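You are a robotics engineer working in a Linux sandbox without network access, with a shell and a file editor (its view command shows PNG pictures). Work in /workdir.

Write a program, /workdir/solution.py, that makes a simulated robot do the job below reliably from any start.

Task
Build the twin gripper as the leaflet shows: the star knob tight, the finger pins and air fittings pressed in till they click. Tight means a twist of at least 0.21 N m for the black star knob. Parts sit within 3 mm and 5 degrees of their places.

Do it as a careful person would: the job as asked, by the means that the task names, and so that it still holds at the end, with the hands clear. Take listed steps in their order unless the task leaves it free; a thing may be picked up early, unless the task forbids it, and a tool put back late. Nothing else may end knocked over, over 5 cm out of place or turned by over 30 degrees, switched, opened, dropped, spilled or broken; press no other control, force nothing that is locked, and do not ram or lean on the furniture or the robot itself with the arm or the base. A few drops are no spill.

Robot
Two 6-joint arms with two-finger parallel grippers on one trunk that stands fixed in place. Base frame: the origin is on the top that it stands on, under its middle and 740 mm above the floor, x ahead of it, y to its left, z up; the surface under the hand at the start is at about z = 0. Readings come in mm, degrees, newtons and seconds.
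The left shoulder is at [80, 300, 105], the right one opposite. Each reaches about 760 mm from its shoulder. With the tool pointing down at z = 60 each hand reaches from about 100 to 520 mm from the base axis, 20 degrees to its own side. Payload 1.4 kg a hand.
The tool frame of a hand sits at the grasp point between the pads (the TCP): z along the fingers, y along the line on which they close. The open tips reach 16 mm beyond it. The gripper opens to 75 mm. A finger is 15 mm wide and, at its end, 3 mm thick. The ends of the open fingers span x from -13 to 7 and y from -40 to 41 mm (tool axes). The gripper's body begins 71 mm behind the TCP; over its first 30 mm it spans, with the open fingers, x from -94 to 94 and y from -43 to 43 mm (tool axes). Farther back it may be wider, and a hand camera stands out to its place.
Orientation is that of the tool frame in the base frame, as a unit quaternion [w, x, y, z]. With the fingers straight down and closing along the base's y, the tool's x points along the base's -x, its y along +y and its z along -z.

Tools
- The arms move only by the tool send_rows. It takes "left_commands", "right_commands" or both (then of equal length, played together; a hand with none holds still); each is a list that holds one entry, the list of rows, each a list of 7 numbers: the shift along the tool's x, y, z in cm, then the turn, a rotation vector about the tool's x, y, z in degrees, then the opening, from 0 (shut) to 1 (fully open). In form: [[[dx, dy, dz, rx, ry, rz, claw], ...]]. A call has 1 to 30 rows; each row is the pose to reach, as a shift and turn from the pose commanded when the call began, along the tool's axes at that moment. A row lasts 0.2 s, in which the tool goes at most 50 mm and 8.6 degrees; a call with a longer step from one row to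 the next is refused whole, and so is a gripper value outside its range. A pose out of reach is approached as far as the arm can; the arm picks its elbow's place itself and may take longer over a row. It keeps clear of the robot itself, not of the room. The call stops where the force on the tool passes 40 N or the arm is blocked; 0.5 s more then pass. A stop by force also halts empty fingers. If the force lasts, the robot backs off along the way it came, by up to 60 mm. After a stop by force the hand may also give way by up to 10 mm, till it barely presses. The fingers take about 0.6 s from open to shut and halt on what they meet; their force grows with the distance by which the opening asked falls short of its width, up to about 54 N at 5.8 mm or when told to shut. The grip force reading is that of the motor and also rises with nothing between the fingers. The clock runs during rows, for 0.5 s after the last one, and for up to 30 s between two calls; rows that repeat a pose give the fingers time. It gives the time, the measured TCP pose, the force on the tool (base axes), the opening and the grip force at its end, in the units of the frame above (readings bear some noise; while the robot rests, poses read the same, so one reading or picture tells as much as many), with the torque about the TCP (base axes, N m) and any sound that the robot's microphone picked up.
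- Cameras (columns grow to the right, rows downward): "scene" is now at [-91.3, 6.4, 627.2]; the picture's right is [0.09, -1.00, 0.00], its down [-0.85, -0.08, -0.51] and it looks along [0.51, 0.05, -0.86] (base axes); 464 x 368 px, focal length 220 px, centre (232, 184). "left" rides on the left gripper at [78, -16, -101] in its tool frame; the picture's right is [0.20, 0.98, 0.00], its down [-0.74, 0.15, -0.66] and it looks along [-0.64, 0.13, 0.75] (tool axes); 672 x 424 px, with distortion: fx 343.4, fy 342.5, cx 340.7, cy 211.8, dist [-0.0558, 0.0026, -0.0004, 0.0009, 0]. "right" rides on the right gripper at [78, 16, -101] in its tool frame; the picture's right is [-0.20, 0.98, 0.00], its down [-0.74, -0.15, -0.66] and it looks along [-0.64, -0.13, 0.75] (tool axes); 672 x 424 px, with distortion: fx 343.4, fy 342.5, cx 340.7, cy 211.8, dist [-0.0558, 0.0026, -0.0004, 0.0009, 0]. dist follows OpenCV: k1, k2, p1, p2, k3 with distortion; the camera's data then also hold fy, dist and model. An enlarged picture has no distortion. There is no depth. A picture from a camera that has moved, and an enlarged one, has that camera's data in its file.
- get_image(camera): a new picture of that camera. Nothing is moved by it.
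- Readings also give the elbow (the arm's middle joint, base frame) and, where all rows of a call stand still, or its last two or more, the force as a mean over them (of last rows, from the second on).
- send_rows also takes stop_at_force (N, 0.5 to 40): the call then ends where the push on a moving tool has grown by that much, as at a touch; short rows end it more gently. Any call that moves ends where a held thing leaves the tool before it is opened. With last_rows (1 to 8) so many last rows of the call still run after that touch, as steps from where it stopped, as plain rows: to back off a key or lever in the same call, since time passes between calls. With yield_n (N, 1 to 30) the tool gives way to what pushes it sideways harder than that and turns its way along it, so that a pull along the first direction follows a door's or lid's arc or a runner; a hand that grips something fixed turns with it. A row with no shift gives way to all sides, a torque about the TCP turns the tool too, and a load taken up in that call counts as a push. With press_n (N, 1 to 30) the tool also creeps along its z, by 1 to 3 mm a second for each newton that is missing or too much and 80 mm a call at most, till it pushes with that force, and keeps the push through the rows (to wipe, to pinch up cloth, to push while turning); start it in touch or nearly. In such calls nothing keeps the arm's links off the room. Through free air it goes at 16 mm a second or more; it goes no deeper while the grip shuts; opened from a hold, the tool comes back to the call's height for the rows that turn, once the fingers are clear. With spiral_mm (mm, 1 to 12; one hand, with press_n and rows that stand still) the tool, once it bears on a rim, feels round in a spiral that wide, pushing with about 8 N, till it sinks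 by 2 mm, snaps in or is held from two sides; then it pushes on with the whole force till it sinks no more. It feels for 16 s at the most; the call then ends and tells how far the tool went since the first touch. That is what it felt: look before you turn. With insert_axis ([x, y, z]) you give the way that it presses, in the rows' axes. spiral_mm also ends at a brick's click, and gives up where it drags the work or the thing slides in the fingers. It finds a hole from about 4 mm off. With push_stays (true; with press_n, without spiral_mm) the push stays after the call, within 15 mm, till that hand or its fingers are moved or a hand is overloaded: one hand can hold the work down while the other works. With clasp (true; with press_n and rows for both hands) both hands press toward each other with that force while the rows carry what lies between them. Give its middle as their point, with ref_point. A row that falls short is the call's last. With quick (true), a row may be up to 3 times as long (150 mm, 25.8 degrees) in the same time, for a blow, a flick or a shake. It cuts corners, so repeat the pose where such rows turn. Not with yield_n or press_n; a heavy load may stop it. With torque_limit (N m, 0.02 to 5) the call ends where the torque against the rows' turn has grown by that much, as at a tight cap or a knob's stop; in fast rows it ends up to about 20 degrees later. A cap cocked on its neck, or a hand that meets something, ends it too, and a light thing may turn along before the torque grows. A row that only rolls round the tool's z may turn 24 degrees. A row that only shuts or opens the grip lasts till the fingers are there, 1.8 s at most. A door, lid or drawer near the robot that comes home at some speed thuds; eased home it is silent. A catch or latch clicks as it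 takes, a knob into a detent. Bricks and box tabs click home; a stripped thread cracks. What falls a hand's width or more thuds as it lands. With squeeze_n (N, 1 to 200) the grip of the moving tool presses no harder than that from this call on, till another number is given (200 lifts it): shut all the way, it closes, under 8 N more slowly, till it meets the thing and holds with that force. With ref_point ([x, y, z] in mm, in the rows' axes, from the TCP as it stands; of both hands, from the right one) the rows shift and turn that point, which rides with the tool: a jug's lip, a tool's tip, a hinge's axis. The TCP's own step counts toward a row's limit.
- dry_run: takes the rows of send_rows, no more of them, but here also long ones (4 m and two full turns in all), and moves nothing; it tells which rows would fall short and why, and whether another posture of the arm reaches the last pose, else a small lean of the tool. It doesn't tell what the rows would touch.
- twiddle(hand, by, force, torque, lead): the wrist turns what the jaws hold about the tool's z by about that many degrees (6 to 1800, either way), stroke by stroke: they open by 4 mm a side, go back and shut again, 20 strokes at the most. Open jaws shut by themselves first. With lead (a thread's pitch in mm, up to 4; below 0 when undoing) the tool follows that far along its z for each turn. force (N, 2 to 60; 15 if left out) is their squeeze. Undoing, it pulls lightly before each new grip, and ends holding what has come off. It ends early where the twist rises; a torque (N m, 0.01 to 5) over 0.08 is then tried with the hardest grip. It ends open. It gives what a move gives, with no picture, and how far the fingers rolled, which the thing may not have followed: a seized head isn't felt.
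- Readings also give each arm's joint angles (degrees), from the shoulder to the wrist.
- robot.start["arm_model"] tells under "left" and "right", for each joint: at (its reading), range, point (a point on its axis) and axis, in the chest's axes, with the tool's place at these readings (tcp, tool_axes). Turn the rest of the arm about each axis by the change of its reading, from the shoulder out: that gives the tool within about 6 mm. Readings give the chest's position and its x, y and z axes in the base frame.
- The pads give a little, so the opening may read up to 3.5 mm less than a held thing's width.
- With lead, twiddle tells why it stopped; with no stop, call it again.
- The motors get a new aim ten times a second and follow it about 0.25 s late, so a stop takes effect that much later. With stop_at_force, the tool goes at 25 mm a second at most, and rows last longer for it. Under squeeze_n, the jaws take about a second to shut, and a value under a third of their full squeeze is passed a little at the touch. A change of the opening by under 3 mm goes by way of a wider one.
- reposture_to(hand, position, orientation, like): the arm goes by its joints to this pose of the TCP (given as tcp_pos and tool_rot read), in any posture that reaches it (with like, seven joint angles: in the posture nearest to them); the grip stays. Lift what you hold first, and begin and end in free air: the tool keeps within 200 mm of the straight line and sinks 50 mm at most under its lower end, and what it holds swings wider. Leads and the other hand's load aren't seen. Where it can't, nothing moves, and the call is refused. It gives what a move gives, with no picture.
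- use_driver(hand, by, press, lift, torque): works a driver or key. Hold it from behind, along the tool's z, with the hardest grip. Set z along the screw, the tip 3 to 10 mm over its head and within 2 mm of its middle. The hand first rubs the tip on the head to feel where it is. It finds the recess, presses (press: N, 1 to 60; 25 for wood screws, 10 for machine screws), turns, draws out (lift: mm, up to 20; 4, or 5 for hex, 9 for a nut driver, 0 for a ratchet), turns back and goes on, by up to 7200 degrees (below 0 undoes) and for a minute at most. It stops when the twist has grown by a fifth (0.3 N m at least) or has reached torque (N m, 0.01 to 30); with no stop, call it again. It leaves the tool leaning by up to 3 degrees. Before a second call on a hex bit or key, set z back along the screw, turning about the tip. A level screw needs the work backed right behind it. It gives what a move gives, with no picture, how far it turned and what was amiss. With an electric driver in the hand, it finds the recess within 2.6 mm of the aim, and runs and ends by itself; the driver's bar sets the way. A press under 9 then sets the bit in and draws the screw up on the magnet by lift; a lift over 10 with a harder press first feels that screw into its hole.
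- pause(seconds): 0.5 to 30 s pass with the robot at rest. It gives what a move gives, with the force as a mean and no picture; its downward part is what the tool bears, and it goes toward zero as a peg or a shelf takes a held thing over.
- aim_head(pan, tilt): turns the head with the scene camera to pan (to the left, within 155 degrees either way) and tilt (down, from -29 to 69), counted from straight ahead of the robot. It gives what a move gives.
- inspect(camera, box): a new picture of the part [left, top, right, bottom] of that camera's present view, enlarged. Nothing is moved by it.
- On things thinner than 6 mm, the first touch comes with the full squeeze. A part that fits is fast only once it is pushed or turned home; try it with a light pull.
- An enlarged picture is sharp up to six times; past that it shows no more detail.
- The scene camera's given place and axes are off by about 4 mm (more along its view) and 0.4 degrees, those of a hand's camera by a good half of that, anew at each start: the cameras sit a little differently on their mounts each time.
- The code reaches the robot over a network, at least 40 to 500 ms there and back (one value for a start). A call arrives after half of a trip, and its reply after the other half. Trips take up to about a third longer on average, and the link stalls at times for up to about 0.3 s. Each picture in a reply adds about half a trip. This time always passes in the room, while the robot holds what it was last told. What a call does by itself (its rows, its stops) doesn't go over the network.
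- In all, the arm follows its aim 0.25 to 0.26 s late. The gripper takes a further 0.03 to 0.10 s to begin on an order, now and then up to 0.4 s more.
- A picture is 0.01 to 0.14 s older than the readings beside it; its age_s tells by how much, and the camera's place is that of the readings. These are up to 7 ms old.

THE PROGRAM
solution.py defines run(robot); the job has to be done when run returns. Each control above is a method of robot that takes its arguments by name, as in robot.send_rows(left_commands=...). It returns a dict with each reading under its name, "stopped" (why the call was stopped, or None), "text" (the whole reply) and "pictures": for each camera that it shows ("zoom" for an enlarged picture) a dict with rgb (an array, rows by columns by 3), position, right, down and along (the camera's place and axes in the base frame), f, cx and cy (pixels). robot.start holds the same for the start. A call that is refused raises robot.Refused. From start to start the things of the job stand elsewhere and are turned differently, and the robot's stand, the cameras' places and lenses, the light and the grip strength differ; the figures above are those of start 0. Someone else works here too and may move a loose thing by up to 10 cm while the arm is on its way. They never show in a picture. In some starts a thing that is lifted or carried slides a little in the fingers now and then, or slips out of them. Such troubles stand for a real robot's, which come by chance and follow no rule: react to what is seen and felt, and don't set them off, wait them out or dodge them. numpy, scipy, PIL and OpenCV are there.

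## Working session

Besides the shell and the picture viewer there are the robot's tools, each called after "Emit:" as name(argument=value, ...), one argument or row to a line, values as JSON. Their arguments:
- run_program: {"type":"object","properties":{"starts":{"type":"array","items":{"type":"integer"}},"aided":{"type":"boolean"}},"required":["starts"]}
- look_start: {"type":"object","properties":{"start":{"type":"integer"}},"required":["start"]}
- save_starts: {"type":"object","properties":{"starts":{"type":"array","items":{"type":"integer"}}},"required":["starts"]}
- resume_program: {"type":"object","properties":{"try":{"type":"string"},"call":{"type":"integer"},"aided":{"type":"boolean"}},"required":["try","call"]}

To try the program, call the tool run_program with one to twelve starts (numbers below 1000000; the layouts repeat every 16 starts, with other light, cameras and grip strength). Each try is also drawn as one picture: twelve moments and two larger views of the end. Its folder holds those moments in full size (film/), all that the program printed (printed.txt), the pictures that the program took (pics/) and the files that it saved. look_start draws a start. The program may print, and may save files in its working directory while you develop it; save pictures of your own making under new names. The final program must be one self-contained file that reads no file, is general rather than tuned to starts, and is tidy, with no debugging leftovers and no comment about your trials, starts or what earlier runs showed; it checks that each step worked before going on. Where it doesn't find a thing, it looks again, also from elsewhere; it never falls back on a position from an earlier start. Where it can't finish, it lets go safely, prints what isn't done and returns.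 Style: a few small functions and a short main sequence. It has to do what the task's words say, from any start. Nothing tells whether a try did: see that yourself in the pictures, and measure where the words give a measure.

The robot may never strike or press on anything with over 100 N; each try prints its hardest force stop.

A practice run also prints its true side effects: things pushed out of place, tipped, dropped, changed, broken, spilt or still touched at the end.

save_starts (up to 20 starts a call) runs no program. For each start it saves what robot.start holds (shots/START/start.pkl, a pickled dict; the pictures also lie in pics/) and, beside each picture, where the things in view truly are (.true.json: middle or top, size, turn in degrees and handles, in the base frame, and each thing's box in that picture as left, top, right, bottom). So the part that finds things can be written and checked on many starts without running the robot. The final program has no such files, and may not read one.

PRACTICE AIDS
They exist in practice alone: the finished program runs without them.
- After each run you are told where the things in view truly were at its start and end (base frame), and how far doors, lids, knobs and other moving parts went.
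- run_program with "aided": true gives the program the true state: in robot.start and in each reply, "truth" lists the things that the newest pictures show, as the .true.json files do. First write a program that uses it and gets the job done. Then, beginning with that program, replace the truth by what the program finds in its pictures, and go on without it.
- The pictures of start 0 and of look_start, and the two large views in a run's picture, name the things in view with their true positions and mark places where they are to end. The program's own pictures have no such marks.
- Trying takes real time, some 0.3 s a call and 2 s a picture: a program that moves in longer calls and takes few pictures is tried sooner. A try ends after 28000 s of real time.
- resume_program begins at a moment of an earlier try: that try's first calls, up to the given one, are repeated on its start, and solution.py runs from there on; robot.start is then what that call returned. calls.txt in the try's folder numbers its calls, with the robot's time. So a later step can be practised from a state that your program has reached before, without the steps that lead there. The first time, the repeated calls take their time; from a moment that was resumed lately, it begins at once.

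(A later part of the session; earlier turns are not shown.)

```bash
cd /workdir && cat src/c_arm.py src/d_plan.py
```

```text
# ---------------------------------------------------------------- arms

JOINTS = [0, 1, 3, 4, 5, 6]
OPEN = 75


def enlarge(robot, camera, box):
    return robot.inspect(camera=camera, box=[float(b) for b in box])['pictures']['zoom']


class Arm:
    """An arm and its camera. Its poses and joint angles are true ones: readings are corrected for its errors."""

    def __init__(self, robot, side):
        self.robot, self.side, self.reading = robot, side, robot.start
        self.sign = 1 if side == 'left' else -1
        model, chest = robot.start['arm_model'][side], np.array(robot.start['chest axes']).T
        self.zero, self.limits = (np.radians(np.array(model[key])[JOINTS]) for key in ('at', 'range'))
        self.points = np.array(model['point'])[JOINTS] @ chest.T + robot.start['chest position']
        self.axes = unit(np.array(model['axis'])[JOINTS] @ chest.T)
        self.tool = pose(Rotation.from_matrix(chest @ np.array(model['tool_axes']).T).as_rotvec(degrees=True),
                         chest @ model['tcp'] + robot.start['chest position'])
        self.base = np.r_[self.points[0, :2], 0]
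        self.offsets, self.stand, self.lens = np.zeros(6), np.eye(4), np.eye(4)
        self.picture = robot.start['pictures'][side]
        self.mount = inv(self.read_pose()) @ camera_pose(self.picture)
        self.opening, self.load, self.grip, self.clicked = OPEN, None, None, False

    def chain(self, q):
        """Tool poses for joint angles, and the twists of the joints at the tool."""
        T, points, axes = np.broadcast_to(np.eye(4), q.shape[:-1] + (4, 4)), [], []
        for point, axis, angle in zip(self.points, self.axes, (q - self.zero).T):
            points.append(T[..., :3, :3] @ point + T[..., :3, 3])
            axes.append(T[..., :3, :3] @ axis)
            K = np.zeros((4, 4))
            K[:3] = np.c_[np.cross(np.eye(3), axis), np.cross(point, axis)]
            T = T @ (np.eye(4) + np.multiply.outer(np.sin(angle), K) + np.multiply.outer(1 - np.cos(angle), K @ K))
        T, points, axes = T @ self.tool, np.stack(points, -2), np.stack(axes, -2)
        return T, np.concatenate([np.degrees(axes), np.cross(axes, T[..., None, :3, 3] - points)], -1)

    def forward(self, q):
        return self.stand @ self.chain(q)[0]

    def inverse(self, goals):
        """Joint angles for tool poses, and the degrees left to the nearest joint limit (negative: out of reach)."""
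        goals = inv(self.stand) @ np.reshape(goals, (-1, 4, 4))
        q, weight = np.tile(np.radians([0, 20, 90, 70, 90, 0]), (len(goals), 1)), np.array([3, 3, 3, 1, 1, 1])
        q[:, 0] = np.arctan2(*(goals[:, :3, 3] - 150 * goals[:, :3, 2] - self.base).T[1::-1]) * self.axes[0, 2]
        for _ in range(25):
            T, J = self.chain(q)
            miss = weight * np.c_[rotvec(goals @ inv(T)), goals[:, :3, 3] - T[:, :3, 3]]
            J = J * weight
            step = np.linalg.solve(J @ J.transpose(0, 2, 1) + 30 * np.eye(6), J @ miss[..., None])[..., 0]
            q = q + step / np.maximum(1, abs(step).max(1) / 0.5)[:, None]
            if abs(miss).max() < 0.02:
                break
        q = (q + np.pi) % (2 * np.pi) - np.pi
        margin = np.degrees(np.minimum(q - self.limits[:, 0], self.limits[:, 1] - q) - abs(self.offsets)).min(1)
        return q, np.where(abs(miss).max(1) < 0.5, np.minimum(margin, np.degrees(q[:, 2]) - 20), -1)

    def reach(self, goals):
        """Joint angles for tool poses; where the joints' ranges forbid one, its place counts more than its turn."""
        goals = np.reshape(goals, (-1, 4, 4))
        q, margin = self.inverse(goals)
        low, high = self.limits.T + self.offsets + np.radians([[2, 2, 18, 2, 2, 2], [-2] * 6])
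        for i in np.flatnonzero(margin < 0):
            def miss(x):
                T = self.forward(x)
                return np.r_[0.3 * rotvec(goals[i] @ inv(T)), goals[i, :3, 3] - T[:3, 3]]

            q[i] = least_squares(miss, q[i].clip(low, high), bounds=(low, high)).x
        return q

    def read(self, name):
        return self.reading[f'{self.side}_{name}']

    def read_pose(self):
        w, *xyz = self.read('tool_rot')
        return pose(Rotation.from_quat([*xyz, w]).as_rotvec(degrees=True), self.read('tcp_pos'))

    def joints(self):
        return np.radians(np.array(self.read('joint angles'))[JOINTS]) + self.offsets

    def correction(self, q):
        """Takes a tool pose as it is read, near the joint angles q, to the true one."""
        return self.forward(q) @ inv(self.chain(q - self.offsets)[0])

    def pose(self):
        return self.correction(self.joints()) @ self.read_pose()

    def hand(self):
        """The hand and what it holds, as (shape, pose in the tool frame) pairs."""
        hand = [(fingers(round(self.read('grip_width'))), np.eye(4))]
        return hand + ([(self.load.kind.shape, self.grip)] if self.load else [])

    def stance(self, outward, radius, height, lean):
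        """A tool pose at an angle outward from straight ahead of the shoulder."""
        return shift(*self.base) @ turn(z=self.sign * outward) @ shift(radius, 0, height) @ turn(y=180 - lean)

    def rows(self, path):
        steps = twist(inv(self.read_pose()) @ self.chain(np.array(path) - self.offsets)[0])
        return [[*map(float, s[3:] / 10), *map(float, s[:3]), self.opening / OPEN] for s in steps]

    def send(self, rows, **options):
        if norm(rows[0][:3]) > 4.5 or norm(rows[0][3:6]) > 8:
            rows = [[value / 2 for value in rows[0][:6]] + rows[0][6:]] + rows
        try:
            self.reading = self.robot.send_rows(**{f'{self.side}_commands': [rows]}, **options)
        except self.robot.Refused as refusal:
            raise Trouble(f'the {self.side} arm refused a move ({refusal})')
        self.clicked |= 'snap' in self.reading.get('heard', '')
        stopped = self.reading['stopped']
        if stopped and (not options or 'left the tool' in stopped):
            raise Trouble(f'the {self.side} arm was {stopped}')

    def allows(self, T):
        """Asks the robot whether the hand may come down to a pose close to its own body."""
        q = self.reach([self.stance(0, 260, 190, 20), shift(z=50) @ T, T])
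        if np.degrees(q[2, 2]) < 115 and norm(T[:2, 3]) > 170:
            return True
        text = self.robot.dry_run(**{f'{self.side}_commands': [self.rows(q)]})['text']
        note('dry', T[:3, 3], np.degrees(q[2]), text[:400])  # dev
        return not {'2', '3'} & set(text.partition('fall short')[2].partition('(')[0])

    def still(self, count=1):
        return [[0, 0, 0, 0, 0, 0, self.opening / OPEN]] * count

    def set_opening(self, opening):
        if opening != self.opening:
            self.opening = float(min(opening, OPEN))
            self.send(self.still(2))

    def follow(self, corners, speed=30):
        """Goes through the joint angles at speed mm a row, and slowly at both ends."""
        corners = np.array([self.joints(), *corners])
        dense = np.vstack([np.linspace(a, b, 30) for a, b in zip(corners, corners[1:])])
        T = self.forward(dense)
        steps = twist(inv(T[:-1]) @ T[1:])
        way = np.cumsum(np.r_[0, np.maximum(norm(steps[:, :3], axis=1) / 6, norm(steps[:, 3:], axis=1) / speed)])
        times = np.linspace(0, way[-1] + 2, int(way[-1]) + 4)[1:]
        done = way[-1] * np.interp(times, [0, 1, 2, way[-1] + 2], [0, 0.2, 1, way[-1] + 1]) / (way[-1] + 1)
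        path = np.array([np.interp(done, way, q) for q in dense.T]).T
        for part in np.array_split(path, -(-len(path) // 24)):
            self.send(self.rows(part))

    def nudge(self, goal, speed=8):
        """Goes straight to a pose nearby; gives the way by which the tool stays behind."""
        now = self.pose()
        step = twist(inv(now) @ goal)
        count = int(max(norm(step[:3]) / 3, norm(step[3:]) / speed)) + 1
        q = self.reach([between(now, goal, (i + 1) / count) for i in range(count)])
        for part in np.array_split(q, -(-count // 24)):
            self.send(self.rows(part))
        return self.forward(q[-1])[:3, 3] - self.pose()[:3, 3]

    def settle(self, goal, within, point=np.zeros(3), tries=10):
        """Corrects the joints' sag and friction till a point of the tool is within so many mm of its goal."""
        lag = 0
        for _ in range(tries):
            now = self.pose()
            miss = move(goal, point) - move(now, point)
            note('settle', miss, rotvec(goal @ inv(now)), lag)  # dev
            if norm(miss * (1, 1, 0.6)) < within and norm(rotvec(inv(now) @ goal)) < 1.5 * within:
                return
            lag = lag + self.nudge(between(now, goal, 1 if norm(miss) > 4 else 0.8))
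            if norm(lag) > 16:
                raise Trouble(f'the {self.side} hand is held back')

    def approach(self, goal, within, point):
        """Like settle, but every try comes from above and from one side, which takes up the play in all joints."""
        for count in range(7):
            now = self.pose()
            miss = move(goal, point) - move(now, point)
            note('approach', miss, rotvec(goal @ inv(now)))  # dev
            if count and norm(miss * (1, 1, 0.45)) < within and norm(rotvec(inv(now) @ goal)) < 2 * within:
                return
            if norm(miss) > 12 or norm(rotvec(inv(now) @ goal)) > 5:
                self.nudge(shift(z=4) @ goal)
            aim = between(self.pose(), goal, 0.75 if count and norm(miss) < 2 else 1)
            q, raised = self.reach([aim, shift(z=10) @ aim])
            way = np.where(abs(raised - q) > 0.004, np.sign(raised - q), 1) * np.maximum(abs(raised - q), 0.013)
            self.send(self.rows([q + share * way for share in (1, 1, 0.6, 0.3, 0.1, 0)]))

    def lower(self):
        """Goes down till the tool bears on something with a few newtons, and eases that off again."""
        lag = 0
        for _ in range(22):
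            lag -= self.nudge(shift(z=-2) @ self.pose(), 1.2)[2]
            if lag > 4.5:
                break
        self.nudge(shift(z=lag - 2) @ self.pose())

    def look(self, points=None, blockers=()):
        """A picture from the hand camera, enlarged round the points if some are given."""
        lens, tool = self.picture, self.pose()
        size = np.array(lens['rgb'].shape[1::-1])
        low, high = 0 * size, size
        if points is not None:
            p = move(inv(tool @ self.mount @ self.lens), points)
            u = p[:, :2] / p[:, 2:].clip(1) * lens['f'] + (lens['cx'], lens['cy'])
            half = size / 2 * np.clip(((np.ptp(u, axis=0) + 50) / size).max(), 0.25, 1)
            middle = np.clip((u.min(0) + u.max(0)) / 2, half, size - half)
            low, high = middle - half, middle + half
        picture = enlarge(self.robot, self.side, [*low, *high])
        camera = self.correction(self.joints()) @ camera_pose(picture) @ self.lens
        view = View(picture, camera, blockers)
        view.tool = camera @ inv(self.mount @ self.lens)
        return view


# ---------------------------------------------------------------- the bench

@dataclass(eq=False)
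class Part:
    kind: Kind
    pose: np.ndarray
    score: float = 1

    @property
    def middle(self):
        return move(self.pose, self.kind.shape.middle)

    def put(self, T):
        """Takes a new pose, in that one of its look-alike turns which is nearest to the old one."""
        D, period = inv(T) @ self.pose, self.kind.period
        angle = np.degrees(np.arctan2(D[1, 0] - D[0, 1], D[0, 0] + D[1, 1]))
        self.pose = T @ turn(z=round(angle / period) * period if period else angle)


class Bench:
    """What is known to stand on the table, and the arms that work there."""

    def __init__(self, robot):
        self.robot, self.arms = robot, [Arm(robot, 'left'), Arm(robot, 'right')]
        self.fixture, self.scene_error = None, np.eye(4)
        self.furniture = [(POLE, np.eye(4))]
        self.loose, self.built, self.tight = [], {}, False
        self.overview, self.pans = None, cycle((0, 20, -20))

    def assembly(self, but=None):
        return [(FIXTURE, self.fixture)] + [(p.kind.shape, p.pose) for p in self.built.values() if p is not but]

    def fixed(self, but=None):
        return self.furniture + (self.assembly(but) if self.fixture is not None else [])

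    def things(self, but=None):
        return self.fixed(but) + [(p.kind.shape, p.pose) for p in self.loose if p is not but]

    def room(self, but=None):
        return cKDTree(np.vstack([move(T, shape.skin) for shape, T in self.things(but)]) * STRETCH)

    def free_seats(self, kind):
        return [i for i in range(len(kind.seats)) if (kind, i) not in self.built]

    def missing(self, kind):
        held = [arm.load for arm in self.arms if arm.load]
        return len(self.free_seats(kind)) - sum(p.kind is kind for p in self.loose + held)

    def ahead(self, kind):
        """The bench as it will be when the last part of this kind has its turn."""
        later, done = copy(self), KINDS[:KINDS.index(kind) + 1]
        later.loose = [p for p in self.loose if p.kind not in done]
        later.built = {(k, i): Part(k, self.fixture @ T) for k in done[:-1] for i, T in enumerate(k.seats)} | self.built
        return later

    def update(self, views, near=None):
        """Brings the loose parts up to date with the pictures, everywhere or near a place."""
        def wanted(spot):
            return (norm(spot - near) < 160 if near is not None else -20 < spot[0] < 620) and view.sees(spot[None])[0]

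        for kind in filter(self.free_seats, KINDS):
            found, known = [], [p for p in self.loose if p.kind is kind]
            for view in views:
                found += [Part(kind, T, score) for score, T in detect(view, kind, wanted) if score > 0.58]
            parts = []
            for new in sorted(found, key=lambda p: -p.score):
                if all(norm(new.middle - p.middle) > 0.7 * np.ptp(kind.shape.corners[:, 0]) + 3 for p in parts):
                    old = next((p for p in known if norm(new.middle - p.middle) < 15), new)
                    old.put(new.pose)
                    old.score = new.score
                    parts.append(old)
            unseen = [p for p in known if p not in parts and not any(is_gone(view, p) for view in views)]
            parts = sorted(parts + unseen, key=lambda p: 0.15 * (p in unseen) - p.score)
            self.loose = [p for p in self.loose if p not in known] + parts[:self.missing(kind) + len(known)]
        note('loose', '; '.join('%s %.0f,%.0f,%.0f s%.2f t%.0f' % (p.kind.name[-4:], *p.middle, p.score, tilt(p.pose)) for p in self.loose))  # dev


def is_gone(view, part):
    in_view = norm(part.middle - view.eye) < 330 and view.sees(move(part.pose, part.kind.shape.corners)).mean() > 0.8
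    return in_view and likeness(view, part.kind.shape, part.pose, 8)[0] < 0.25


# ---------------------------------------------------------------- planning

STRETCH = (1, 1, 2)     # heights are surer than places, so gaps in height count double
REST = 35, 230, 190, 20


def gaps(room, points, poses, most=30):
    """For each tool pose, the gap between the tool's points and the room, and their least height."""
    placed = points @ poses[:, :3, :3].transpose(0, 2, 1) + poses[:, None, :3, 3]
    return room.query(placed * STRETCH, distance_upper_bound=most)[0].min(1).clip(0, most), placed[..., 2].min(1)


def above(arm, T, height, pull):
    """Joint angles for the tool raised to a height and pulled in, but not too close to its shoulder."""
    out = (T[:3, 3] - arm.base) * (1, 1, 0)
    place = arm.base + unit(out) * max(norm(out) - pull, 210) + (0, 0, max(height, T[2, 3]))
    return arm.reach(pose(rotvec(T), place) if height else T)[0]


def travel(arm, bench, goal):
    """Takes the hand to a pose by a way that stays clear of all things, and high over any that were moved."""
    start, (end,), room = arm.pose(), arm.reach(goal), bench.room()
    points = np.vstack([move(T, shape.skin[::3]) for shape, T in arm.hand()])
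    ways = []
    for height, pull in [(0, 0), (110, 0), (150, 0), (180, 0), (150, 60), (190, 60), (190, 130), (220, 200)]:
        corners = [arm.joints(), above(arm, start, height, pull), above(arm, goal, height, pull), end]
        path = np.vstack([np.linspace(a, b, n) for a, b, n in zip(corners, corners[1:], (8, 24, 8))])
        poses = arm.forward(path)
        gap, low = gaps(room, points, poses)
        gap = np.minimum.reduce([gap, low - 45, 3 * (138 - np.degrees(path[:, 2]))])
        wanted = np.minimum.reduce([gap[i] + 0.3 * norm(poses[:, :3, 3] - poses[i, :3, 3], axis=1) for i in (0, -1)])
        ways.append(((gap - np.minimum(wanted, 28)).min(), corners))
        if ways[-1][0] > -2:
            break
    spare, corners = max(ways, key=lambda w: w[0])
    note('travel', arm.side, goal[:3, 3], len(ways), spare)  # dev
    if spare < -15:
        raise Trouble(f'the {arm.side} arm has no free way')
    arm.follow(corners[1:])


def rest(arm, bench):
    """Takes the hand to where it is in nobody's way."""
    if norm(twist(inv(arm.pose()) @ arm.stance(*REST))) > 30:
        travel(arm, bench, arm.stance(*REST))


def rate(arm, room, tools, opening, rise, least=3):
    """A cost for working at each tool pose and coming down to it from rise mm; infinite where that won't do."""
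    q, margin = arm.inverse(np.concatenate([tools, shift(z=rise) @ tools]))
    margin, cost = margin.reshape(2, -1).min(0), np.full(len(tools), np.inf)
    able = np.flatnonzero((margin > least) & (np.degrees(q[:len(tools), 2]) < 141))
    if len(able):
        gap, low = gaps(room, fingers(round(opening)).skin, tools[able], 16)
        folded = (np.degrees(q[able, 2]) - 125).clip(0) / 8
        ease = 3 * np.exp(-margin[able] / 5) + 0.3 * q[able, 5] ** 2 + folded + 12 * np.exp(-gap / 3)
        cost[able] = np.where((gap > least) & (low > least - 3), ease, np.inf)
    return cost


@dataclass
class Grasp:
    arm: Arm
    part: Part
    tool: np.ndarray    # in the part's frame
    width: float
    style: tuple        # grasps of one style differ only by a look-alike turn of the part
    cost: float = 0


def grasps(arm, part):
    kind = part.kind
    leans = (-40, -30, -20, -10, 0, 10, 20, 30, 40) if tilt(part.pose) < 45 else (-65, -60, -55, 55, 60, 65)
    return [Grasp(arm, part, shift(z=height) @ turn(z=angle) @ turn(y=180 - lean) @ shift(z=-11.5), width,
                  (lean, angle * (kind.period == 360)), (lean / 18) ** 2 + (width > 35))
            for angle, height, width in kind.grips for lean in leans]


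def pick_options(bench, part):
    """The grasps by which the part can be picked where it is, with their costs."""
    room, options, corners = bench.room(but=part), [], move(part.pose, part.kind.shape.corners[::5])
    near = [(shape, T) for shape, T in bench.things(but=part) if norm(T[:3, 3] - part.middle) < 200]
    for arm in bench.arms:
        every = grasps(arm, part)
        for width in {g.width for g in every}:
            some = [g for g in every if g.width == width]
            tools = part.pose @ np.array([g.tool for g in some])
            for g, tool, cost in zip(some, tools, rate(arm, room, tools, width + 13, max(20, 75 - tools[0, 2, 3]))):
                if cost < np.inf:
                    eye = (tool @ arm.mount)[:3, 3]
                    hidden = [shape.hides(move(inv(T), eye), move(inv(T), corners)) for shape, T in near]
                    g.cost += cost + 6 * np.any(hidden + [np.zeros(len(corners))], 0).mean()
                    options.append(g)
    return options


def seat_costs(bench, kind, index):
    """For each arm and style of grasp, the cost of putting a part of this kind in a seat."""
    room, part, costs = bench.room(), Part(kind, bench.fixture @ kind.seats[index]), {}
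    for arm in bench.arms:
        every = [g for g in grasps(arm, part) if kind is not KNOBS or g.style[0] == 0]
        for width in {g.width for g in every}:
            some = [g for g in every if g.width == width]
            tools = part.pose @ np.array([g.tool for g in some])
            for g, cost in zip(some, rate(arm, room, tools, width + 7, kind.depth + 12)):
                costs[arm, g.style] = min(cost, costs.get((arm, g.style), np.inf))
    return costs


def best_grasp(options, onward=None):
    """The cheapest grasp that the robot allows, with its cost, counting the onward cost of its arm and style."""
    costs = [g.cost + (0 if onward is None else onward.get((g.arm, g.style), np.inf)) for g in options]
    ranked = [(costs[i], options[i]) for i in np.argsort(costs)[:40] if costs[i] < np.inf]
    return next(((cost, g) for cost, g in ranked if g.arm.allows(g.part.pose @ g.tool)), (np.inf, None))


def choose(bench, kind):
    """The next grasp and the seat that it is for; no seat if a part has to be moved to a better place first."""
    parts = [p for p in bench.loose if p.kind is kind]
    if not parts:
        raise Trouble(f'no {kind.name} was found')
    options = [pick_options(bench, p) for p in parts]
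    for index in sorted(bench.free_seats(kind), key=lambda i: -kind.seats[i][0, 3]):
        onward = seat_costs(bench, kind, index)
        plans = [plan for plan in (best_grasp(some, onward) for some in options) if plan[1]]
        if plans:
            return max(plans, key=lambda plan: plan[0])[1], index
    for part in sorted(bench.loose, key=lambda p: norm(p.middle - parts[0].middle)):
        grasp = norm(part.middle - parts[0].middle) < 110 and best_grasp(pick_options(bench, part))[1]
        if grasp:
            return grasp, None
    raise Trouble(f'the {kind.name} cannot be reached')


def best_pose(arm, room, poses, rise, wound=False):
    """Of these poses for the held part, the cheapest with its cost; if wound, one that leaves room to turn it."""
    tools = np.array(poses) @ inv(arm.grip)
    cost = rate(arm, room, tools, arm.read('grip_width') + 8, rise) - 3 * wound * arm.inverse(tools)[0][:, 5]
    return cost.min(), poses[cost.argmin()]


def free_spot(arm, bench):
    """A pose on the table for the held part, from where it can be taken to its seat later."""
    kind = arm.load.kind
    room, later = bench.room(), bench.ahead(kind)
    onward = seat_costs(later, kind, later.free_seats(kind)[0])
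    places = np.array([(x, y, 0) for x in range(120, 440, 45) for y in range(-150, 340, 45)
                       if np.hypot(x - 60, abs(y) - 300) > 190])
    clear = np.minimum(*(r.query(places)[0] for r in (room, later.room()))) - kind.shape.corners[:, 0].max()
    spots = []
    for place in places[np.argsort(norm(places - bench.fixture[:3, 3], axis=1) / 20 - clear.clip(0, 50))[:12]]:
        cost, T = best_pose(arm, room, [shift(*place) @ turn(z=a) for a in ROUND], 40)
        if cost < np.inf and arm.allows(T @ inv(arm.grip)):
            spots.append((cost + min(best_grasp(pick_options(later, Part(kind, T)), onward)[0], 50), T))
    note('spots', ['%.1f %.0f,%.0f' % (c, *T[:2, 3]) for c, T in spots])  # dev
    if not spots:
        raise Trouble(f'there is no place for the {kind.name}')
    return min(spots, key=lambda spot: spot[0])[1]
```

```bash
cd /workdir && cat src/e_job.py
```

```text
# ---------------------------------------------------------------- looking round

def scene_view(bench, place=None, detail=1.0):
    """A scene picture: all of it, or round a place with so many mm to a pixel."""
    picture = bench.robot.get_image(camera='scene')['pictures']['scene'] if place is None else None
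    if place is None:
        bench.overview = View(picture, bench.scene_error @ camera_pose(picture))
        return bench.overview
    view = bench.overview
    half = view.size / 2 * detail * view.f / ((place - view.eye) @ view.camera[:3, 2])
    middle = np.clip(view.pixel(np.array(place)), half, view.size - half)
    picture = enlarge(bench.robot, 'scene', [*middle - half, *middle + half])
    return View(picture, bench.scene_error @ camera_pose(picture), bench.fixed())


def guesses_in(view, xs, ys, angles):
    places = np.array([(x, y, 0) for x in xs for y in ys], float)
    return [shift(*p) @ turn(z=a) for p in places[view.sees(places)] for a in angles]


def find_fixed(views, shape, name):
    """The pose of a thing that is fixed to the table, from the picture that shows it best."""
    grid = range(120, 450, 80), range(-420, 420, 80), range(-18, 19, 6)
    score, T = max((scan(view, shape, guesses_in(view, *grid), 60) for view in views), key=lambda r: r[0])
    note('fixed', name, score, T[:3, 3])  # dev
    if score < 0.15:
        raise Trouble(f'the {name} was not found')
    return T


def find_leaflets(bench):
    found = []
    for pan in (40, -40, 0):
        bench.robot.aim_head(pan=pan, tilt=60 if pan == 0 else 48)
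        view = scene_view(bench)
        for y in np.sign(pan) * np.array([350, 650]) if pan else [0]:
            guesses = guesses_in(view, range(250, 560, 50), y + np.arange(-250, 251, 50), (-6, 0, 6))
            found.append(scan(view, LEAFLET, guesses, 12))
    note('leaflets', [(round(s, 2), T[:3, 3].round()) for s, T in found])  # dev
    poses = []
    for score, T in sorted(found, key=lambda r: -r[0]):
        if score > 0.24 and all(norm(T[:3, 3] - U[:3, 3]) > 380 for U in poses):
            poses.append(T)
    return poses


def tiles(bench):
    """Close scene pictures of the whole bench, each time with the head turned another way."""
    bench.robot.aim_head(pan=next(bench.pans), tilt=60)
    scene_view(bench)
    return [scene_view(bench, (x, y, 15)) for x in (130, 370) for y in (-290, 60, 410)]


def stand_aside(bench):
    for arm in bench.arms:
        arm.follow(arm.reach([arm.stance(outward, 250, 200, 20) for outward in (10, 105)] + [arm.stance(105, 470, 200, 30)]))


def come_back(bench):
    for arm in bench.arms:
        arm.follow(arm.reach([arm.stance(105, 250, 200, 20), arm.stance(*REST)]))


def survey(bench):
    """Finds the fixture, the furniture and the loose parts with the arms out of the scene camera's way."""
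    stand_aside(bench)
    leaflets = find_leaflets(bench)
    views = tiles(bench)
    come_back(bench)
    rough = find_fixed(views, FIXTURE, 'fixture')
    holders = [find_fixed(views, shape, 'holder') for shape in HOLDERS]
    T, _ = track([scene_view(bench, rough[:3, 3] + (0, 0, 30), 0.6)], FIXTURE, rough, (0.5, 0.5, 3, 8, 8, 8), 5)
    bench.scene_error = shift(z=-T[2, 3])
    bench.fixture = shift(*T[:2, 3]) @ turn(z=rotvec(T)[2])
    bench.furniture += [(shape, shift(*U[:2, 3]) @ turn(z=rotvec(U)[2]))
                        for shape, U in [*zip(HOLDERS, holders), *((LEAFLET, U) for U in leaflets)]]
    for view in views:
        view.eye[2] -= T[2, 3]
        view.blockers = bench.fixed()
    bench.update(views)


def glance(arm, bench, near=None):
    """Brings the loose parts up to date with a picture from the hand camera."""
    view = arm.look(None, bench.fixed())
    view.blockers.append((arm.hand()[0][0], view.tool))
    bench.update([view], near)
    shot('glance', view, [(p.kind.shape, p.pose) for p in bench.loose])  # dev


def search(bench):
    """Looks for parts that are missing: with the scene camera, then with the hand cameras from several places."""
    if any(map(bench.missing, KINDS)):
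        stand_aside(bench)
        bench.update(tiles(bench))
        come_back(bench)
    for arm in bench.arms:
        for outward, aside in LOOKOUTS:
            if any(map(bench.missing, KINDS)):
                travel(arm, bench, arm.stance(outward, 260, 170, 10) @ turn(z=-arm.sign * aside))
                glance(arm, bench)
        rest(arm, bench)


LOOKOUTS = (25, 0), (-10, 90), (-25, 0), (-65, 0), (-20, -90)


def viewpoints(arm, bench, count):
    """Tool poses from which the camera looks at the fixture and that tell most about the joints' errors."""
    target = bench.fixture[:3, 3] + (0, 0, 35)
    heading = np.degrees(np.arctan2(*(target - arm.base)[1::-1]))
    turns = [turn(z=heading + a) @ turn(x=side) @ turn(y=180 - lean)
             for a in range(-75, 76, 25) for side in (-15, 0, 15) for lean in (-15, 0, 15)]
    tools = np.array([shift(*target) @ R @ shift(*-move(arm.mount, np.array([0, -0.12 * far, far]))) for R in turns
                      for far in (220, 260, 300)])
    q, margin = arm.inverse(tools)
    gap, low = gaps(bench.room(), fingers(OPEN).skin[::3], tools, 40)
    able = np.flatnonzero((margin > 8) & (gap >= 40) & (low > 85) & (np.degrees(q[:, 2]) < 125))
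    J = np.concatenate([arm.chain(q[able])[1] * (2, 2, 2, 1, 1, 1) / 30, np.tile(np.eye(6)[3:] * 8, (len(able), 1, 1))], 1)
    known, chosen = np.eye(9), []
    for _ in range(min(count, len(able))):
        best = np.linalg.slogdet(known + J @ J.transpose(0, 2, 1))[1].argmax()
        known, chosen = known + J[best] @ J[best].T, chosen + [able[best]]
    return tools[sorted(chosen, key=lambda i: q[i, 5])]


def calibrate(bench, arm):
    """Finds how the camera sits, from the fingers, and the joints' errors, from views of the fixture."""
    target, lenses, sights = bench.fixture @ shift(z=35), [], []

    def misses(x):
        stand = shift(*arm.base) @ pose(x[6:9], x[9:]) @ shift(*-arm.base)
        tools = [stand @ arm.chain(q + np.radians(x[:6]))[0] @ inv(arm.chain(q)[0]) for q, _, _ in sights]
        seen = [tool @ camera @ arm.lens @ fixture for tool, (_, camera, fixture) in zip(tools, sights)]
        miss = twist(inv(target) @ np.array(seen) @ shift(z=35)) * (4, 4, 4, 2, 2, 2)
        return np.r_[miss.ravel(), x / (3, 3, 3, 3, 3, 3, 0.3, 0.3, 0.3, 10, 10, 4)], stand

    for tool in viewpoints(arm, bench, 5):
        travel(arm, bench, tool)
        view, q = arm.look(), arm.joints()
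        T, share = track([view], fingers(OPEN, False), view.tool, (0.17, 0.17, 0.17, 3, 3, 3), 8, view.tool)
        if share > 0.3:
            lenses.append(twist(inv(arm.mount) @ inv(T) @ view.camera))
        camera = inv(arm.correction(q)) @ view.camera @ inv(arm.lens)
        arm.lens = pose(*np.split(np.median(lenses, 0), 2)) if lenses else arm.lens
        view.blockers = [(fingers(OPEN), T), *[(p.kind.shape, p.pose) for p in bench.loose]]
        T = bench.fixture
        for reach, angles in ((45, (-6, -3, 0, 3, 6)), (8, (-1.5, 0, 1.5))):
            T, found = track([view], FIXTURE, T, (5, 5, 5, 25, 25, 25), reach, None, [(0, 0, a) for a in angles], rough=4)
        note('sight', arm.side, share, found, twist(inv(bench.fixture) @ T), twist(arm.lens))  # dev
        shot('cal', view, [(FIXTURE, T)])  # dev
        if found > 0.55:
            sights.append((q - arm.offsets, camera, inv(view.camera) @ T))
            x = least_squares(lambda x: misses(x)[0], np.zeros(12), loss='soft_l1').x
            arm.offsets, arm.stand = np.radians(x[:6]), misses(x)[1]
            note('errors', x, misses(x)[0][:-12].std())  # dev
    if len(sights) < 2 or not lenses:
        raise Trouble(f'the {arm.side} camera did not find the fixture')
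    rest(arm, bench)
```

```bash
cd /workdir && cat src/f_build.py; cat dev/debug.py; cat build.sh
```

```text
# ---------------------------------------------------------------- handling

def lift(arm, least=38):
    """Goes straight up by at least so much, and till the hand and its load are above all loose things."""
    T = arm.pose()
    low = min(move(T @ U, shape.corners)[:, 2].min() for shape, U in arm.hand())
    arm.nudge(shift(z=max(least, 60 - low)) @ T, 12)


def sight(arm, bench, part, doubt, reach, turns=((0, 0, 0),)):
    """Measures a part's pose in a close picture; tells whether it is there."""
    shape = part.kind.shape
    view = arm.look(move(part.pose, shape.corners), bench.things(but=part))
    view.blockers.append((arm.hand()[0][0], view.tool))
    T, found = track([view], shape, part.pose, doubt, reach, None, turns)
    score = likeness(view, shape, T, 1)[0]
    note('sight', part.kind.name, found, score, twist(inv(part.pose) @ T))  # dev
    shot('sight', view, [(shape, T)])  # dev
    if found > 0.45 and score > 0.3:
        part.put(T)
    return found > 0.45 and score > 0.3


def sight_load(arm, bench, view):
    """Measures how the part sits in the fingers."""
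    kind, blockers = arm.load.kind, [(arm.hand()[0][0], view.tool), *bench.assembly()]
    frame, arm.load.pose = view.tool @ shift(z=8), view.tool @ arm.grip
    for spread in (24, 60):
        turns = [(0, a, 0) for a in range(-spread, spread + 1, 6)] + [(0, 0, a) for a in (-16, -8, 8, 16) if kind is KNOBS]
        doubt = 1, spread / 3, 8 if kind is KNOBS else 1.5, spread / 6, 1, spread / 6
        T, found = track([view], kind.shape, arm.load.pose, doubt, spread / 3, frame, turns, blockers)
        note('load', found, twist(inv(frame) @ T @ inv(arm.grip) @ shift(z=8)))  # dev
        shot('load', view, [(kind.shape, T)])  # dev
        if found > 0.45:
            arm.load.put(T)
            arm.grip = inv(view.tool) @ arm.load.pose
            return
    raise Trouble(f'the {kind.name} was not seen in the fingers')


def sight_seat(arm, bench, seat):
    """Measures the held part and where its seat is, as this hand sees it from here."""
    kind = arm.load.kind
    close = arm.look(np.vstack([move(T, kind.shape.corners) for T in (arm.pose() @ arm.grip, shift(z=kind.depth) @ seat)]))
    sight_load(arm, bench, close)
    views = [arm.look(), close]
    blockers = [(shape, close.tool @ T) for shape, T in arm.hand()] + [(p.kind.shape, p.pose) for p in bench.loose]
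    T, found = track(views, join(bench.assembly()), np.eye(4), (1, 1, 1, 3, 3, 3), 6, shift(*seat[:3, 3]), blockers=blockers)
    note('seat', found, twist(inv(seat) @ T @ seat))  # dev
    shot('seat', views[0], [(join(bench.assembly()), T)], blockers)  # dev
    if found < 0.4:
        raise Trouble('the fixture was not seen')
    return T @ seat


def pick(bench, grasp):
    """Picks a part, after looking from above and from close by whether it still stands as the plan has it."""
    arm, part = grasp.arm, grasp.part
    rise = max(20, 75 - (part.pose @ grasp.tool)[2, 3])
    arm.set_opening(grasp.width + 13)
    travel(arm, bench, shift(z=rise) @ part.pose @ grasp.tool)
    glance(arm, bench, part.middle)
    if part not in bench.loose or rate(arm, bench.room(part), (part.pose @ grasp.tool)[None], arm.opening, rise, 1) == np.inf:
        raise Trouble(f'the {part.kind.name} is not where it was')
    arm.settle(shift(z=max(20, rise - 10)) @ part.pose @ grasp.tool, 2.5)
    arm.nudge(shift(z=7) @ part.pose @ grasp.tool)
    bench.loose.remove(part)
    if not sight(arm, bench, part, (1, 1, 3, 4, 4, 3), 5):
        raise Trouble(f'the {part.kind.name} has gone')
    arm.settle(part.pose @ grasp.tool, 0.8, (0, 0, 11.5))
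    arm.grip = inv(arm.pose()) @ part.pose
    arm.set_opening(0)
    note('gripped', arm.read('grip_width'), arm.read('finger_force'), twist(arm.grip))  # dev
    if abs(arm.read('grip_width') - grasp.width + 1.5) > 3.5:
        raise Trouble(f'the fingers did not get the {part.kind.name}')
    arm.load, arm.clicked = part, False
    lift(arm, 20)


def let_go(arm):
    arm.load = None
    arm.set_opening(arm.opening or max(arm.read('grip_width'), 12) + 9)
    lift(arm)


def set_down(arm, bench):
    """Stands the held part on a free spot of the table."""
    part = arm.load
    sight_load(arm, bench, arm.look(move(arm.pose() @ arm.grip, part.kind.shape.corners)))
    spot = free_spot(arm, bench)
    travel(arm, bench, shift(z=50) @ spot @ inv(arm.grip))
    glance(arm, bench, spot[:3, 3])
    if rate(arm, bench.room(), (spot @ inv(arm.grip))[None], arm.read('grip_width') + 8, 40, 1) == np.inf:
        raise Trouble(f'the place for the {part.kind.name} is taken')
    arm.settle(shift(z=25) @ spot @ inv(arm.grip), 3)
    sight_load(arm, bench, arm.look(move(arm.pose() @ arm.grip, part.kind.shape.corners)))
    arm.approach(shift(z=7) @ spot @ inv(arm.grip), 1, arm.grip[:3, 3])
    arm.lower()
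    part.pose = arm.pose() @ arm.grip
    bench.loose.append(part)
    let_go(arm)


def press(arm, force, **options):
    down = arm.read_pose()[:3, :3].T @ inv(arm.correction(arm.joints()))[:3, :3] @ (0, 0, -1)
    arm.send(arm.still(2), press_n=force, insert_axis=[float(v) for v in down], **options)


def roll(arm, centre, angle, step=7, **options):
    """Turns the hand clockwise round an upright axis; tells whether the arm could go the whole angle."""
    about = shift(*centre)
    angles = np.linspace(0, angle, int(abs(angle) / step) + 2)[1:]
    q, margin = arm.inverse([about @ turn(z=-a) @ inv(about) @ arm.pose() for a in angles])
    q = q[:np.argmax(np.r_[margin, 0] < 4)]
    for start in range(0, len(q), 20):
        arm.send(arm.rows(q[start:start + 20]), **options)
        if arm.reading['stopped']:
            break
    note('roll', angle, len(q), 'Mz', arm.read('torque')[2], 'w', arm.read('grip_width'))  # dev
    return len(q) == len(angles)


def is_fast(arm):
    """Tries the held part with a light pull."""
    lag = arm.nudge(shift(z=11) @ arm.pose(), 3)[2]
    note('pull', lag, arm.read('wrist_force'))  # dev
    if lag > 8:
        arm.nudge(shift(z=-10) @ arm.pose(), 3)
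    return lag > 8


def is_seated(T, seat):
    miss = twist(inv(seat) @ T)
    note('seated', miss)  # dev
    return norm(miss[:3]) < 5 and norm(miss[3:]) < 3


def take_home(arm, bench, seat):
    """Turns or presses on a part that has entered its seat; tells whether it will stay there."""
    kind = arm.load.kind
    if kind is KNOBS:
        roll(arm, (arm.pose() @ arm.grip)[:3, 3], 240, press_n=4, torque_limit=0.3)
        return is_fast(arm)
    if kind in (PINS, FITTINGS):
        if not arm.clicked:
            press(arm, 30, spiral_mm=2)
        return arm.clicked or is_fast(arm)
    press(arm, 5)
    seen = sight_seat(arm, bench, seat)
    return is_seated(arm.pose() @ arm.grip, seen)


def bring_over(arm, bench, index):
    """Carries the held part to above its seat; gives the seat, in the look-alike turn that suits the arm."""
    kind = arm.load.kind
    seats = [bench.fixture @ kind.seats[index] @ turn(z=a) for a in range(0, 360, kind.period if kind.period > 90 else 10)]
    cost, seat = best_pose(arm, bench.room(), seats, kind.depth + 12, kind is KNOBS)
    if cost == np.inf:
        raise Trouble(f'the {kind.name} cannot be brought to its seat')
    travel(arm, bench, shift(z=kind.depth + 15) @ seat @ inv(arm.grip))
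    return seat


def insert(arm, bench, index):
    """Aligns the held part by eye and lowers it into its seat, trying round about if it lands on the rim."""
    part, kind = arm.load, arm.load.kind
    for count in range(12):
        if count == 0 or kind is KNOBS and arm.joints()[5] < 0:
            seat = bring_over(arm, bench, index)
            seen = sight_seat(arm, bench, seat)
        arm.settle(seen @ shift(z=kind.depth + 7) @ inv(arm.grip), 2, arm.grip[:3, 3])
        seen = sight_seat(arm, bench, seat)
        aside = 0.7 * count ** 0.5 * np.array([np.cos(2.4 * count), np.sin(2.4 * count)])
        arm.approach(seen @ shift(*aside, kind.depth + 2.5) @ inv(arm.grip), 0.6, arm.grip[:3, 3])
        arm.lower()
        height = (inv(seen) @ arm.pose() @ arm.grip)[2, 3]
        note('TAP', kind.name, count, twist(inv(seen) @ arm.pose() @ arm.grip))  # dev
        keep(bench, seen=seen, seat=seat, side=arm.side, index=index)  # dev
        if height < kind.entered + (count > 2 and kind not in (UNITS, BARS)) * 3 and take_home(arm, bench, seat):
            break
    else:
        raise Trouble(f'the {kind.name} does not go in')
    let_go(arm)
    part.pose = seen
    if kind in (UNITS, BARS) and not (sight(arm, bench, part, (3,) * 6, 10) and is_seated(part.pose, seen)):
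        bench.loose.append(part)
        raise Trouble(f'the {kind.name} did not stay in its seat')
    part.pose = seat
    bench.built[kind, index] = part


# ---------------------------------------------------------------- the job

def clear_ahead(bench):
    """Moves those parts to a free spot that the growing assembly would put out of reach."""
    for part in [p for p in bench.loose if norm(p.middle - bench.fixture[:3, 3]) < 220]:
        grasp = not pick_options(bench.ahead(part.kind), part) and best_grasp(pick_options(bench, part))[1]
        if grasp:
            pick(bench, grasp)
            set_down(grasp.arm, bench)
            rest(grasp.arm, bench)


def install(bench, kind):
    """Fills all the seats of one kind of part."""
    for _ in range(4 + 2 * len(kind.seats)):
        if not bench.free_seats(kind):
            return
        keep(bench)  # dev
        search(bench)
        grasp, index = choose(bench, kind)
        note('PLAN', kind.name, index, grasp.arm.side, grasp.style, grasp.cost, grasp.part.middle)  # dev
        pick(bench, grasp)
        if index is None:
            set_down(grasp.arm, bench)
        else:
            insert(grasp.arm, bench, index)
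        rest(grasp.arm, bench)
    raise Trouble(f'the {kind.name} does not get to its seat')


def stroke(arm, knob):
    """Turns the held knob as far as the wrist goes; tells whether it resists with twice the twist that is asked."""
    roll(arm, knob.middle, 240, torque_limit=0.25)
    snug, twists = arm.reading['stopped'], []
    while snug and roll(arm, knob.middle, 6, 2, torque_limit=1):
        twists.append(arm.read('torque')[2])
        if len(twists) >= 3 and np.median(twists[-3:]) >= 0.42:
            return True
        snug = len(twists) < 8 or np.median(twists[-5:]) > 0.13
    return False


def tighten(bench):
    """Runs the knob down the thread stroke by stroke, till it is tight."""
    knob = bench.built[KNOBS, 0]
    arm = min(bench.arms, key=lambda arm: norm(arm.base - knob.middle))

    def over(height, heading):
        return shift(*knob.pose[:3, 3]) @ turn(z=heading) @ shift(z=height) @ turn(y=180)

    keep(bench)  # dev
    arm.set_opening(40)
    start = over(56, np.degrees(np.arctan2(*(knob.middle - arm.base)[1::-1])))
    travel(arm, bench, start)
    arm.settle(start, 3, tries=3)
    for _ in range(20):
        arm.set_opening(40)
        roll(arm, knob.middle, -240)
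        if not sight(arm, bench, knob, (2, 2, 10, 3, 3, 4), 8, [(0, 0, a) for a in range(-24, 25, 8)]):
            raise Trouble('the star knob was not seen on the stud')
        arm.settle(over(21.5, rotvec(arm.pose() @ turn(y=180))[2]), 1, (0, 0, 11.5), 4)
        arm.set_opening(0)
        if stroke(arm, knob):
            bench.tight, knob.pose = True, bench.fixture @ KNOBS.seats[0]
            let_go(arm)
            return rest(arm, bench)
    raise Trouble('the star knob does not get tight')


def clear_up(bench):
    """Puts down what the hands still hold and takes them away."""
    for arm in bench.arms:
        if arm.load and arm.read('grip_width') > 8:
            lift(arm, 20)
            set_down(arm, bench)
        elif arm.pose()[2, 3] < 160 or arm.load:
            let_go(arm)
        rest(arm, bench)


def persist(step, bench, *details):
    """Runs a step; where it meets with trouble, clears up and runs it anew."""
    for count in range(8):
        try:
            if count:
                clear_up(bench)
            return step(bench, *details)
        except Trouble as trouble:
            print(f'Trouble: {trouble}.')
            note('TROUBLE', trouble)  # dev
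    raise Trouble(f'{step.__name__} did not work out')


def run(robot):
    bench = Bench(robot)
    try:
        persist(survey, bench)
        for arm in bench.arms:
            persist(calibrate, bench, arm)
        persist(clear_ahead, bench)
        for kind in KINDS:
            persist(install, bench, kind)
            if kind is KNOBS:
                persist(tighten, bench)
        print('The twin gripper is built.')
    except Trouble:
        undone = [f'{len(bench.free_seats(kind))} x {kind.name}' for kind in KINDS if bench.free_seats(kind)]
        print('Not done:', ', '.join(undone + ['tightening the star knob'] * (not bench.tight)))
        with suppress(Trouble):
            persist(clear_up, bench)


# ---- dev only
import pickle, traceback, time as _time
from PIL import Image
np.set_printoptions(linewidth=250, suppress=True, precision=2)
_LOG = open('notes.txt', 'w', buffering=1); _N = [0, 0, 0.0]
def note(*a):
    print(f'{_N[0]:4d}', *[f'{x:.2f}' if isinstance(x, (float, np.floating)) else x for x in a], file=_LOG)
def shot(tag, v, items, blockers=()):
    _N[1] += 1
    im = (255 * (v.rgb / 255) ** .75).astype(np.uint8).copy()
    for shape, T in items:
        for x, y in v.outline(shape, T, blockers, 6)[1]: cv2.circle(im, (int(x * 16), int(y * 16)), 8, (0, 255, 0), -1, cv2.LINE_AA, 4)
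    Image.fromarray(im).save(f'v{_N[1]:03d}_{tag}.jpg', quality=88); note('  shot', _N[1], tag)
_STD = ('time_s', 'left_', 'right_', 'chest', 'head pan', 'left joints allow', 'right joints allow')
class _Spy:
    def __init__(s, robot): s._r = robot; s.start = robot.start; s.Refused = robot.Refused; s.tape = [('start', {}, robot.start)]
    def __getattr__(s, name):
        def call(**kw):
            _N[0] += 1
            r = getattr(s._r, name)(**kw); s.tape.append((name, kw, r))
            if name in ('send_rows', 'twiddle', 'pause'):
                _N[2] = r['time_s']
                extra = [l for l in r['text'].split('\n') if not l.startswith(_STD)]
                opt = {k: v for k, v in kw.items() if 'commands' not in k and k != 'insert_axis'}
                if extra or opt:
                    h = kw.get('hand') or ('left' if 'left_commands' in kw else 'right')
                    note('  >', name, opt, extra, 'F', r[h + '_wrist_force'], 'w', r[h + '_grip_width'], 't', r['time_s'])
            return r
        return call
def _ids():
    d = {k: v for k, v in globals().items() if isinstance(v, (Kind, Shape))}
    d.update({f'HOLDERS{i}': h for i, h in enumerate(HOLDERS)}); d.update(Bench=Bench, Arm=Arm, Part=Part, View=View)
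    return d
def keep(bench, **extra):
    names = {id(v): k for k, v in _ids().items()}
    class P(pickle.Pickler):
        def persistent_id(s, o):
            if isinstance(o, _Spy): return 'robot'
            if isinstance(o, View): return 'none'
            if isinstance(o, np.ndarray) and o.ndim == 3 and o.size > 1e5: return 'img%d,%d' % o.shape[:2]
            return names.get(id(o))
    with open(f'state_{_N[0]:04d}.pkl', 'wb') as f: P(f).dump((bench, extra))
def restore(blob, robot):
    import io
    class U(pickle.Unpickler):
        def persistent_load(s, k):
            return robot if k == 'robot' else None if k == 'none' else np.zeros((*eval(k[3:]), 3), np.uint8) if k[:3] == 'img' else _ids()[k]
    return U(io.BytesIO(blob)).load()
_run = run
def run(robot):
    spy = _Spy(robot); t = _time.time()
    try: _run(spy)
    except Exception as e:
        note(traceback.format_exc()); print('EXC', repr(e))
    note('END', _N[2], _time.time() - t)
    pickle.dump(spy.tape, open('tape.pkl', 'wb'))
#!/bin/bash
cd /workdir
if [ "$1" = final ]; then cat src/*.py | grep -v '  # dev$' > solution.py; else cat src/*.py dev/debug.py $1 > solution.py; fi
python3 -c "import ast;ast.parse(open('/workdir/solution.py').read())" && wc -l solution.py
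```

```bash
cd /workdir && ls runs | tail -40; cat dev/n.sh dev/tr.sh dev/tape.py dev/resume.py dev/ed.py dev/replay.py; ls runs/024_start35 | head -30; ls runs/024_start35/film
```

```text
010_start0
010_start16
010_start6
011_start5
012_start5
013_start5
014_start5
015_start5
016_start5
017_start16
017_start17
017_start18
017_start19
017_start20
017_start22
017_start23
017_start24
017_start25
017_start26
017_start27
017_start28
018_start16
019_start16
020_start8
021_start12
022_start16
023_start32
023_start40
024_start33
024_start34
024_start35
024_start36
024_start37
024_start38
024_start39
024_start41
024_start42
024_start43
024_start44
024_start45
#!/bin/bash
# n.sh RUN from to : compact notes
awk -v a=${2:-0} -v b=${3:-99999} '$1+0>=a && $1+0<=b && $1 ~ /^[0-9]+$/' /workdir/runs/$1/notes.txt | grep -v -E "${4:- shot | settle | loose | travel | dry }" | sed -e 's/; the commanded pose is now the measured one//g' -e 's/  */ /g' -e 's/since the first touch//; s/send_rows //' | cut -c1-${5:-230}
#!/bin/bash
# tr.sh RUN [n lines before] [max troubles]: context of troubles
grep -v -E " shot | loose | dry " /workdir/runs/$1/notes.txt | grep -m ${3:-2} -B${2:-7} TROUBLE | sed -e 's/; the commanded pose is now the measured one//g' -e 's/  */ /g' -e 's/since the first touch//; s/send_rows //' | cut -c1-170
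import pickle,sys
t=pickle.load(open(f'/workdir/runs/{sys.argv[1]}/tape.pkl','rb'))
for i in map(int,sys.argv[2:]):
    n,kw,r=t[i]; side=kw.get('hand') or ('left' if 'left_commands' in kw else 'right'); o='right' if side=='left' else 'left'
    print('---',i,n,{k:v for k,v in kw.items() if 'commands' not in k}, {k:v for k,v in r.items() if k not in('text','pictures') and not k.startswith(('left','right','chest','head'))})
    print('\n'.join(l for l in r['text'].split('\n') if not l.startswith((o,'chest','head'))))
"""resume.py STATEFILE script.py : script defines go(bench, **extra)"""
import sys,base64,glob
src=''.join(open(f).read() for f in sorted(glob.glob('/workdir/src/*.py'))+['/workdir/dev/debug.py',sys.argv[2]])
src+=f'''
def _run(spy):
    import base64
    bench, extra = restore(base64.b64decode({base64.b64encode(open(sys.argv[1],'rb').read())!r}), spy)
    go(bench, **extra)
'''
open('/workdir/solution.py','w').write(src)
def sub(path, old, new, count=1):
    s=open(path).read(); assert old in s, (path, old); open(path,'w').write(s.replace(old,new,count))
def between_(path, a, b, new):
    s=open(path).read(); i=s.index(a); j=s.index(b,i) if b else len(s); open(path,'w').write(s[:i]+new+s[j:])
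A,B,C,D,J,F=('/workdir/src/'+n+'.py' for n in ('a_geo','b_vis','c_arm','d_plan','e_job','f_build'))
"""usage: replay.py RUN [ncalls] -> replays tape through current src in /tmp/rp (notes.txt, overlays)"""
import sys,os,glob,pickle,shutil
class Done(BaseException): pass
class Tape:
    class Refused(Exception): pass
    def __init__(s,run,n=10**9):
        s.t=pickle.load(open(f'/workdir/runs/{run}/tape.pkl','rb')); s.start=s.t[0][2]; s.i=0; s.n=n
    def __getattr__(s,name):
        def call(**kw):
            s.i+=1
            if s.i>=len(s.t) or s.i>s.n or s.t[s.i][0]!=name:
                print('tape ends/diverges at',s.i,name,s.t[s.i][0] if s.i<len(s.t) else None); raise Done()
            return s.t[s.i][2]
        return call
def load():
    shutil.rmtree('/tmp/rp',ignore_errors=True); os.makedirs('/tmp/rp'); os.chdir('/tmp/rp')
    src=''.join(open(f).read() for f in sorted(glob.glob('/workdir/src/*.py'))+['/workdir/dev/debug.py'])
    open('/tmp/all_src.py','w').write(src); import types; m=types.ModuleType('sol'); sys.modules['sol']=m
    exec(compile(src,'/tmp/all_src.py','exec'),m.__dict__); return m
def play(m,run,n=10**9):
    keep={}; B=m.Bench.__init__
    def init(s,r): B(s,r); keep['b']=s
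    m.Bench.__init__=init
    try: m.run(Tape(run,n))
    except Done: pass
    m.Bench.__init__=B
    return keep.get('b')
if __name__=='__main__':
    play(load(),sys.argv[1],int(sys.argv[2]) if len(sys.argv)>2 else 10**9)
calls.txt
film
film.png
notes.txt
pics
printed.txt
solution.py
state_0045.pkl
state_0073.pkl
state_0080.pkl
state_0108.pkl
state_0115.pkl
state_0143.pkl
state_0168.pkl
state_0175.pkl
state_0200.pkl
state_0208.pkl
state_0310.pkl
state_0322.pkl
state_0347.pkl
state_0390.pkl
state_0394.pkl
state_0406.pkl
state_0446.pkl
state_0457.pkl
state_0470.pkl
state_0474.pkl
state_0503.pkl
state_0507.pkl
tape.pkl
00_0s.png
01_27s.png
02_79s.png
03_131s.png
04_190s.png
05_273s.png
06_423s.png
07_581s.png
08_756s.png
09_866s.png
10_963s.png
11_1102s.png
```

```bash
cd /workdir && dev/tr.sh 024_start35 12 3; grep -n TROUBLE runs/024_start35/notes.txt | head -20
```

```text
 305 roll 6 4 Mz 0.38 w 29.20
 306 > {'torque_limit': 1} [] F [-0.1, -1.1, 0.1] w 29.20 t 664.00
 306 roll 6 4 Mz 0.54 w 29.20
 307 > {'torque_limit': 1} [] F [-1.3, -0.9, 0.3] w 29.20 t 665.70
 307 roll 6 4 Mz 0.43 w 29.20
 309 travel left [248.3 432.12 190. ] 1 2.00
 313 PLAN finger pin 2 right (-20, 0) 4.46 [257.42 -63.77 18.13]
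 314 travel right [259.2 -67.25 75. ] 1 0.00
 316 settle [ -0.11 1.77 -13.17] [-0.08 0.86 -0.17] 0
 317 settle [ 0.26 -0.15 1.68] [-0.09 0.02 -0.24] [ 0.26 -0.15 1.68]
 319 sight finger pin 0.92 0.98 [-0.34 0.29 -1.34 -0.13 0.48 0.44]
 319 settle [ 0.57 -0.33 -22.78] [-1.52 -0.25 0.47] 0
 320 TROUBLE the right hand is held back
 321 travel right [ 248.3 -431.72 190. ] 1 -0.04
 339 PLAN finger pin 2 right (-20, 0) 4.07 [255.65 -64.07 18.44]
 339 travel right [257.62 -67.47 75. ] 1 0.00
 341 settle [ 2.66 2.46 -13.26] [-0.57 0.4 -0.4 ] 0
 342 settle [ 1.07 -0.06 0.18] [-0.1 -0.47 -0.05] [ 1.07 -0.06 0.18]
 344 sight finger pin 0.93 0.97 [-0.12 0.28 1.02 -0.1 0.52 0.22]
 344 settle [ 0.3 -1.23 -23.46] [-1.06 -0.15 0.56] 0
 345 TROUBLE the right hand is held back
--
 381 approach [-1.01 -0.02 0.13] [-0. -0.03 -0.18]
 382 approach [ 0.81 -0.73 -0.81] [-0.04 -0.2 0.15]
 383 approach [-0.32 0.47 1.32] [ 0.08 0. -0.17]
 384 approach [ 0. -0.38 1.01] [-0.14 0.15 0.04]
 390 TAP finger pin 0 [ 0.33 -0.26 -0.2 1. 0.05 6.35]
 391 > {'press_n': 30, 'spiral_mm': 2} ['the right tool went : [-1.0, -1.2, -5.9]', 'heard: snap', 'stopped in row 2 (right hand): it sank and bears again, or is held fro
 393 travel right [ 248.3 -431.72 190. ] 1 2.00
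 396 PLAN finger pin 3 right (30, 0) 4.86 [336.35 -23.47 17.7 ]
 397 travel right [340.42 -27.52 75. ] 1 -1.31
 400 settle [ -2.27 -2.9 -10.97] [-0.05 0.54 0.12] 0
 401 settle [-1.35 -0.49 -1.43] [ 0.14 0.23 -0.09] [-1.35 -0.49 -1.43]
 403 sight finger pin 0.17 0.03 [ 1.2 -0.75 -0.01 3.57 0.68 -3.46]
 403 TROUBLE the finger pin has gone
333: 320 TROUBLE the right hand is held back
348: 345 TROUBLE the right hand is held back
396: 403 TROUBLE the finger pin has gone
486: 507 TROUBLE the finger pin cannot be reached
487: 507 TROUBLE the finger pin cannot be reached
488: 507 TROUBLE the finger pin cannot be reached
489: 507 TROUBLE the finger pin cannot be reached
490: 507 TROUBLE the finger pin cannot be reached
```

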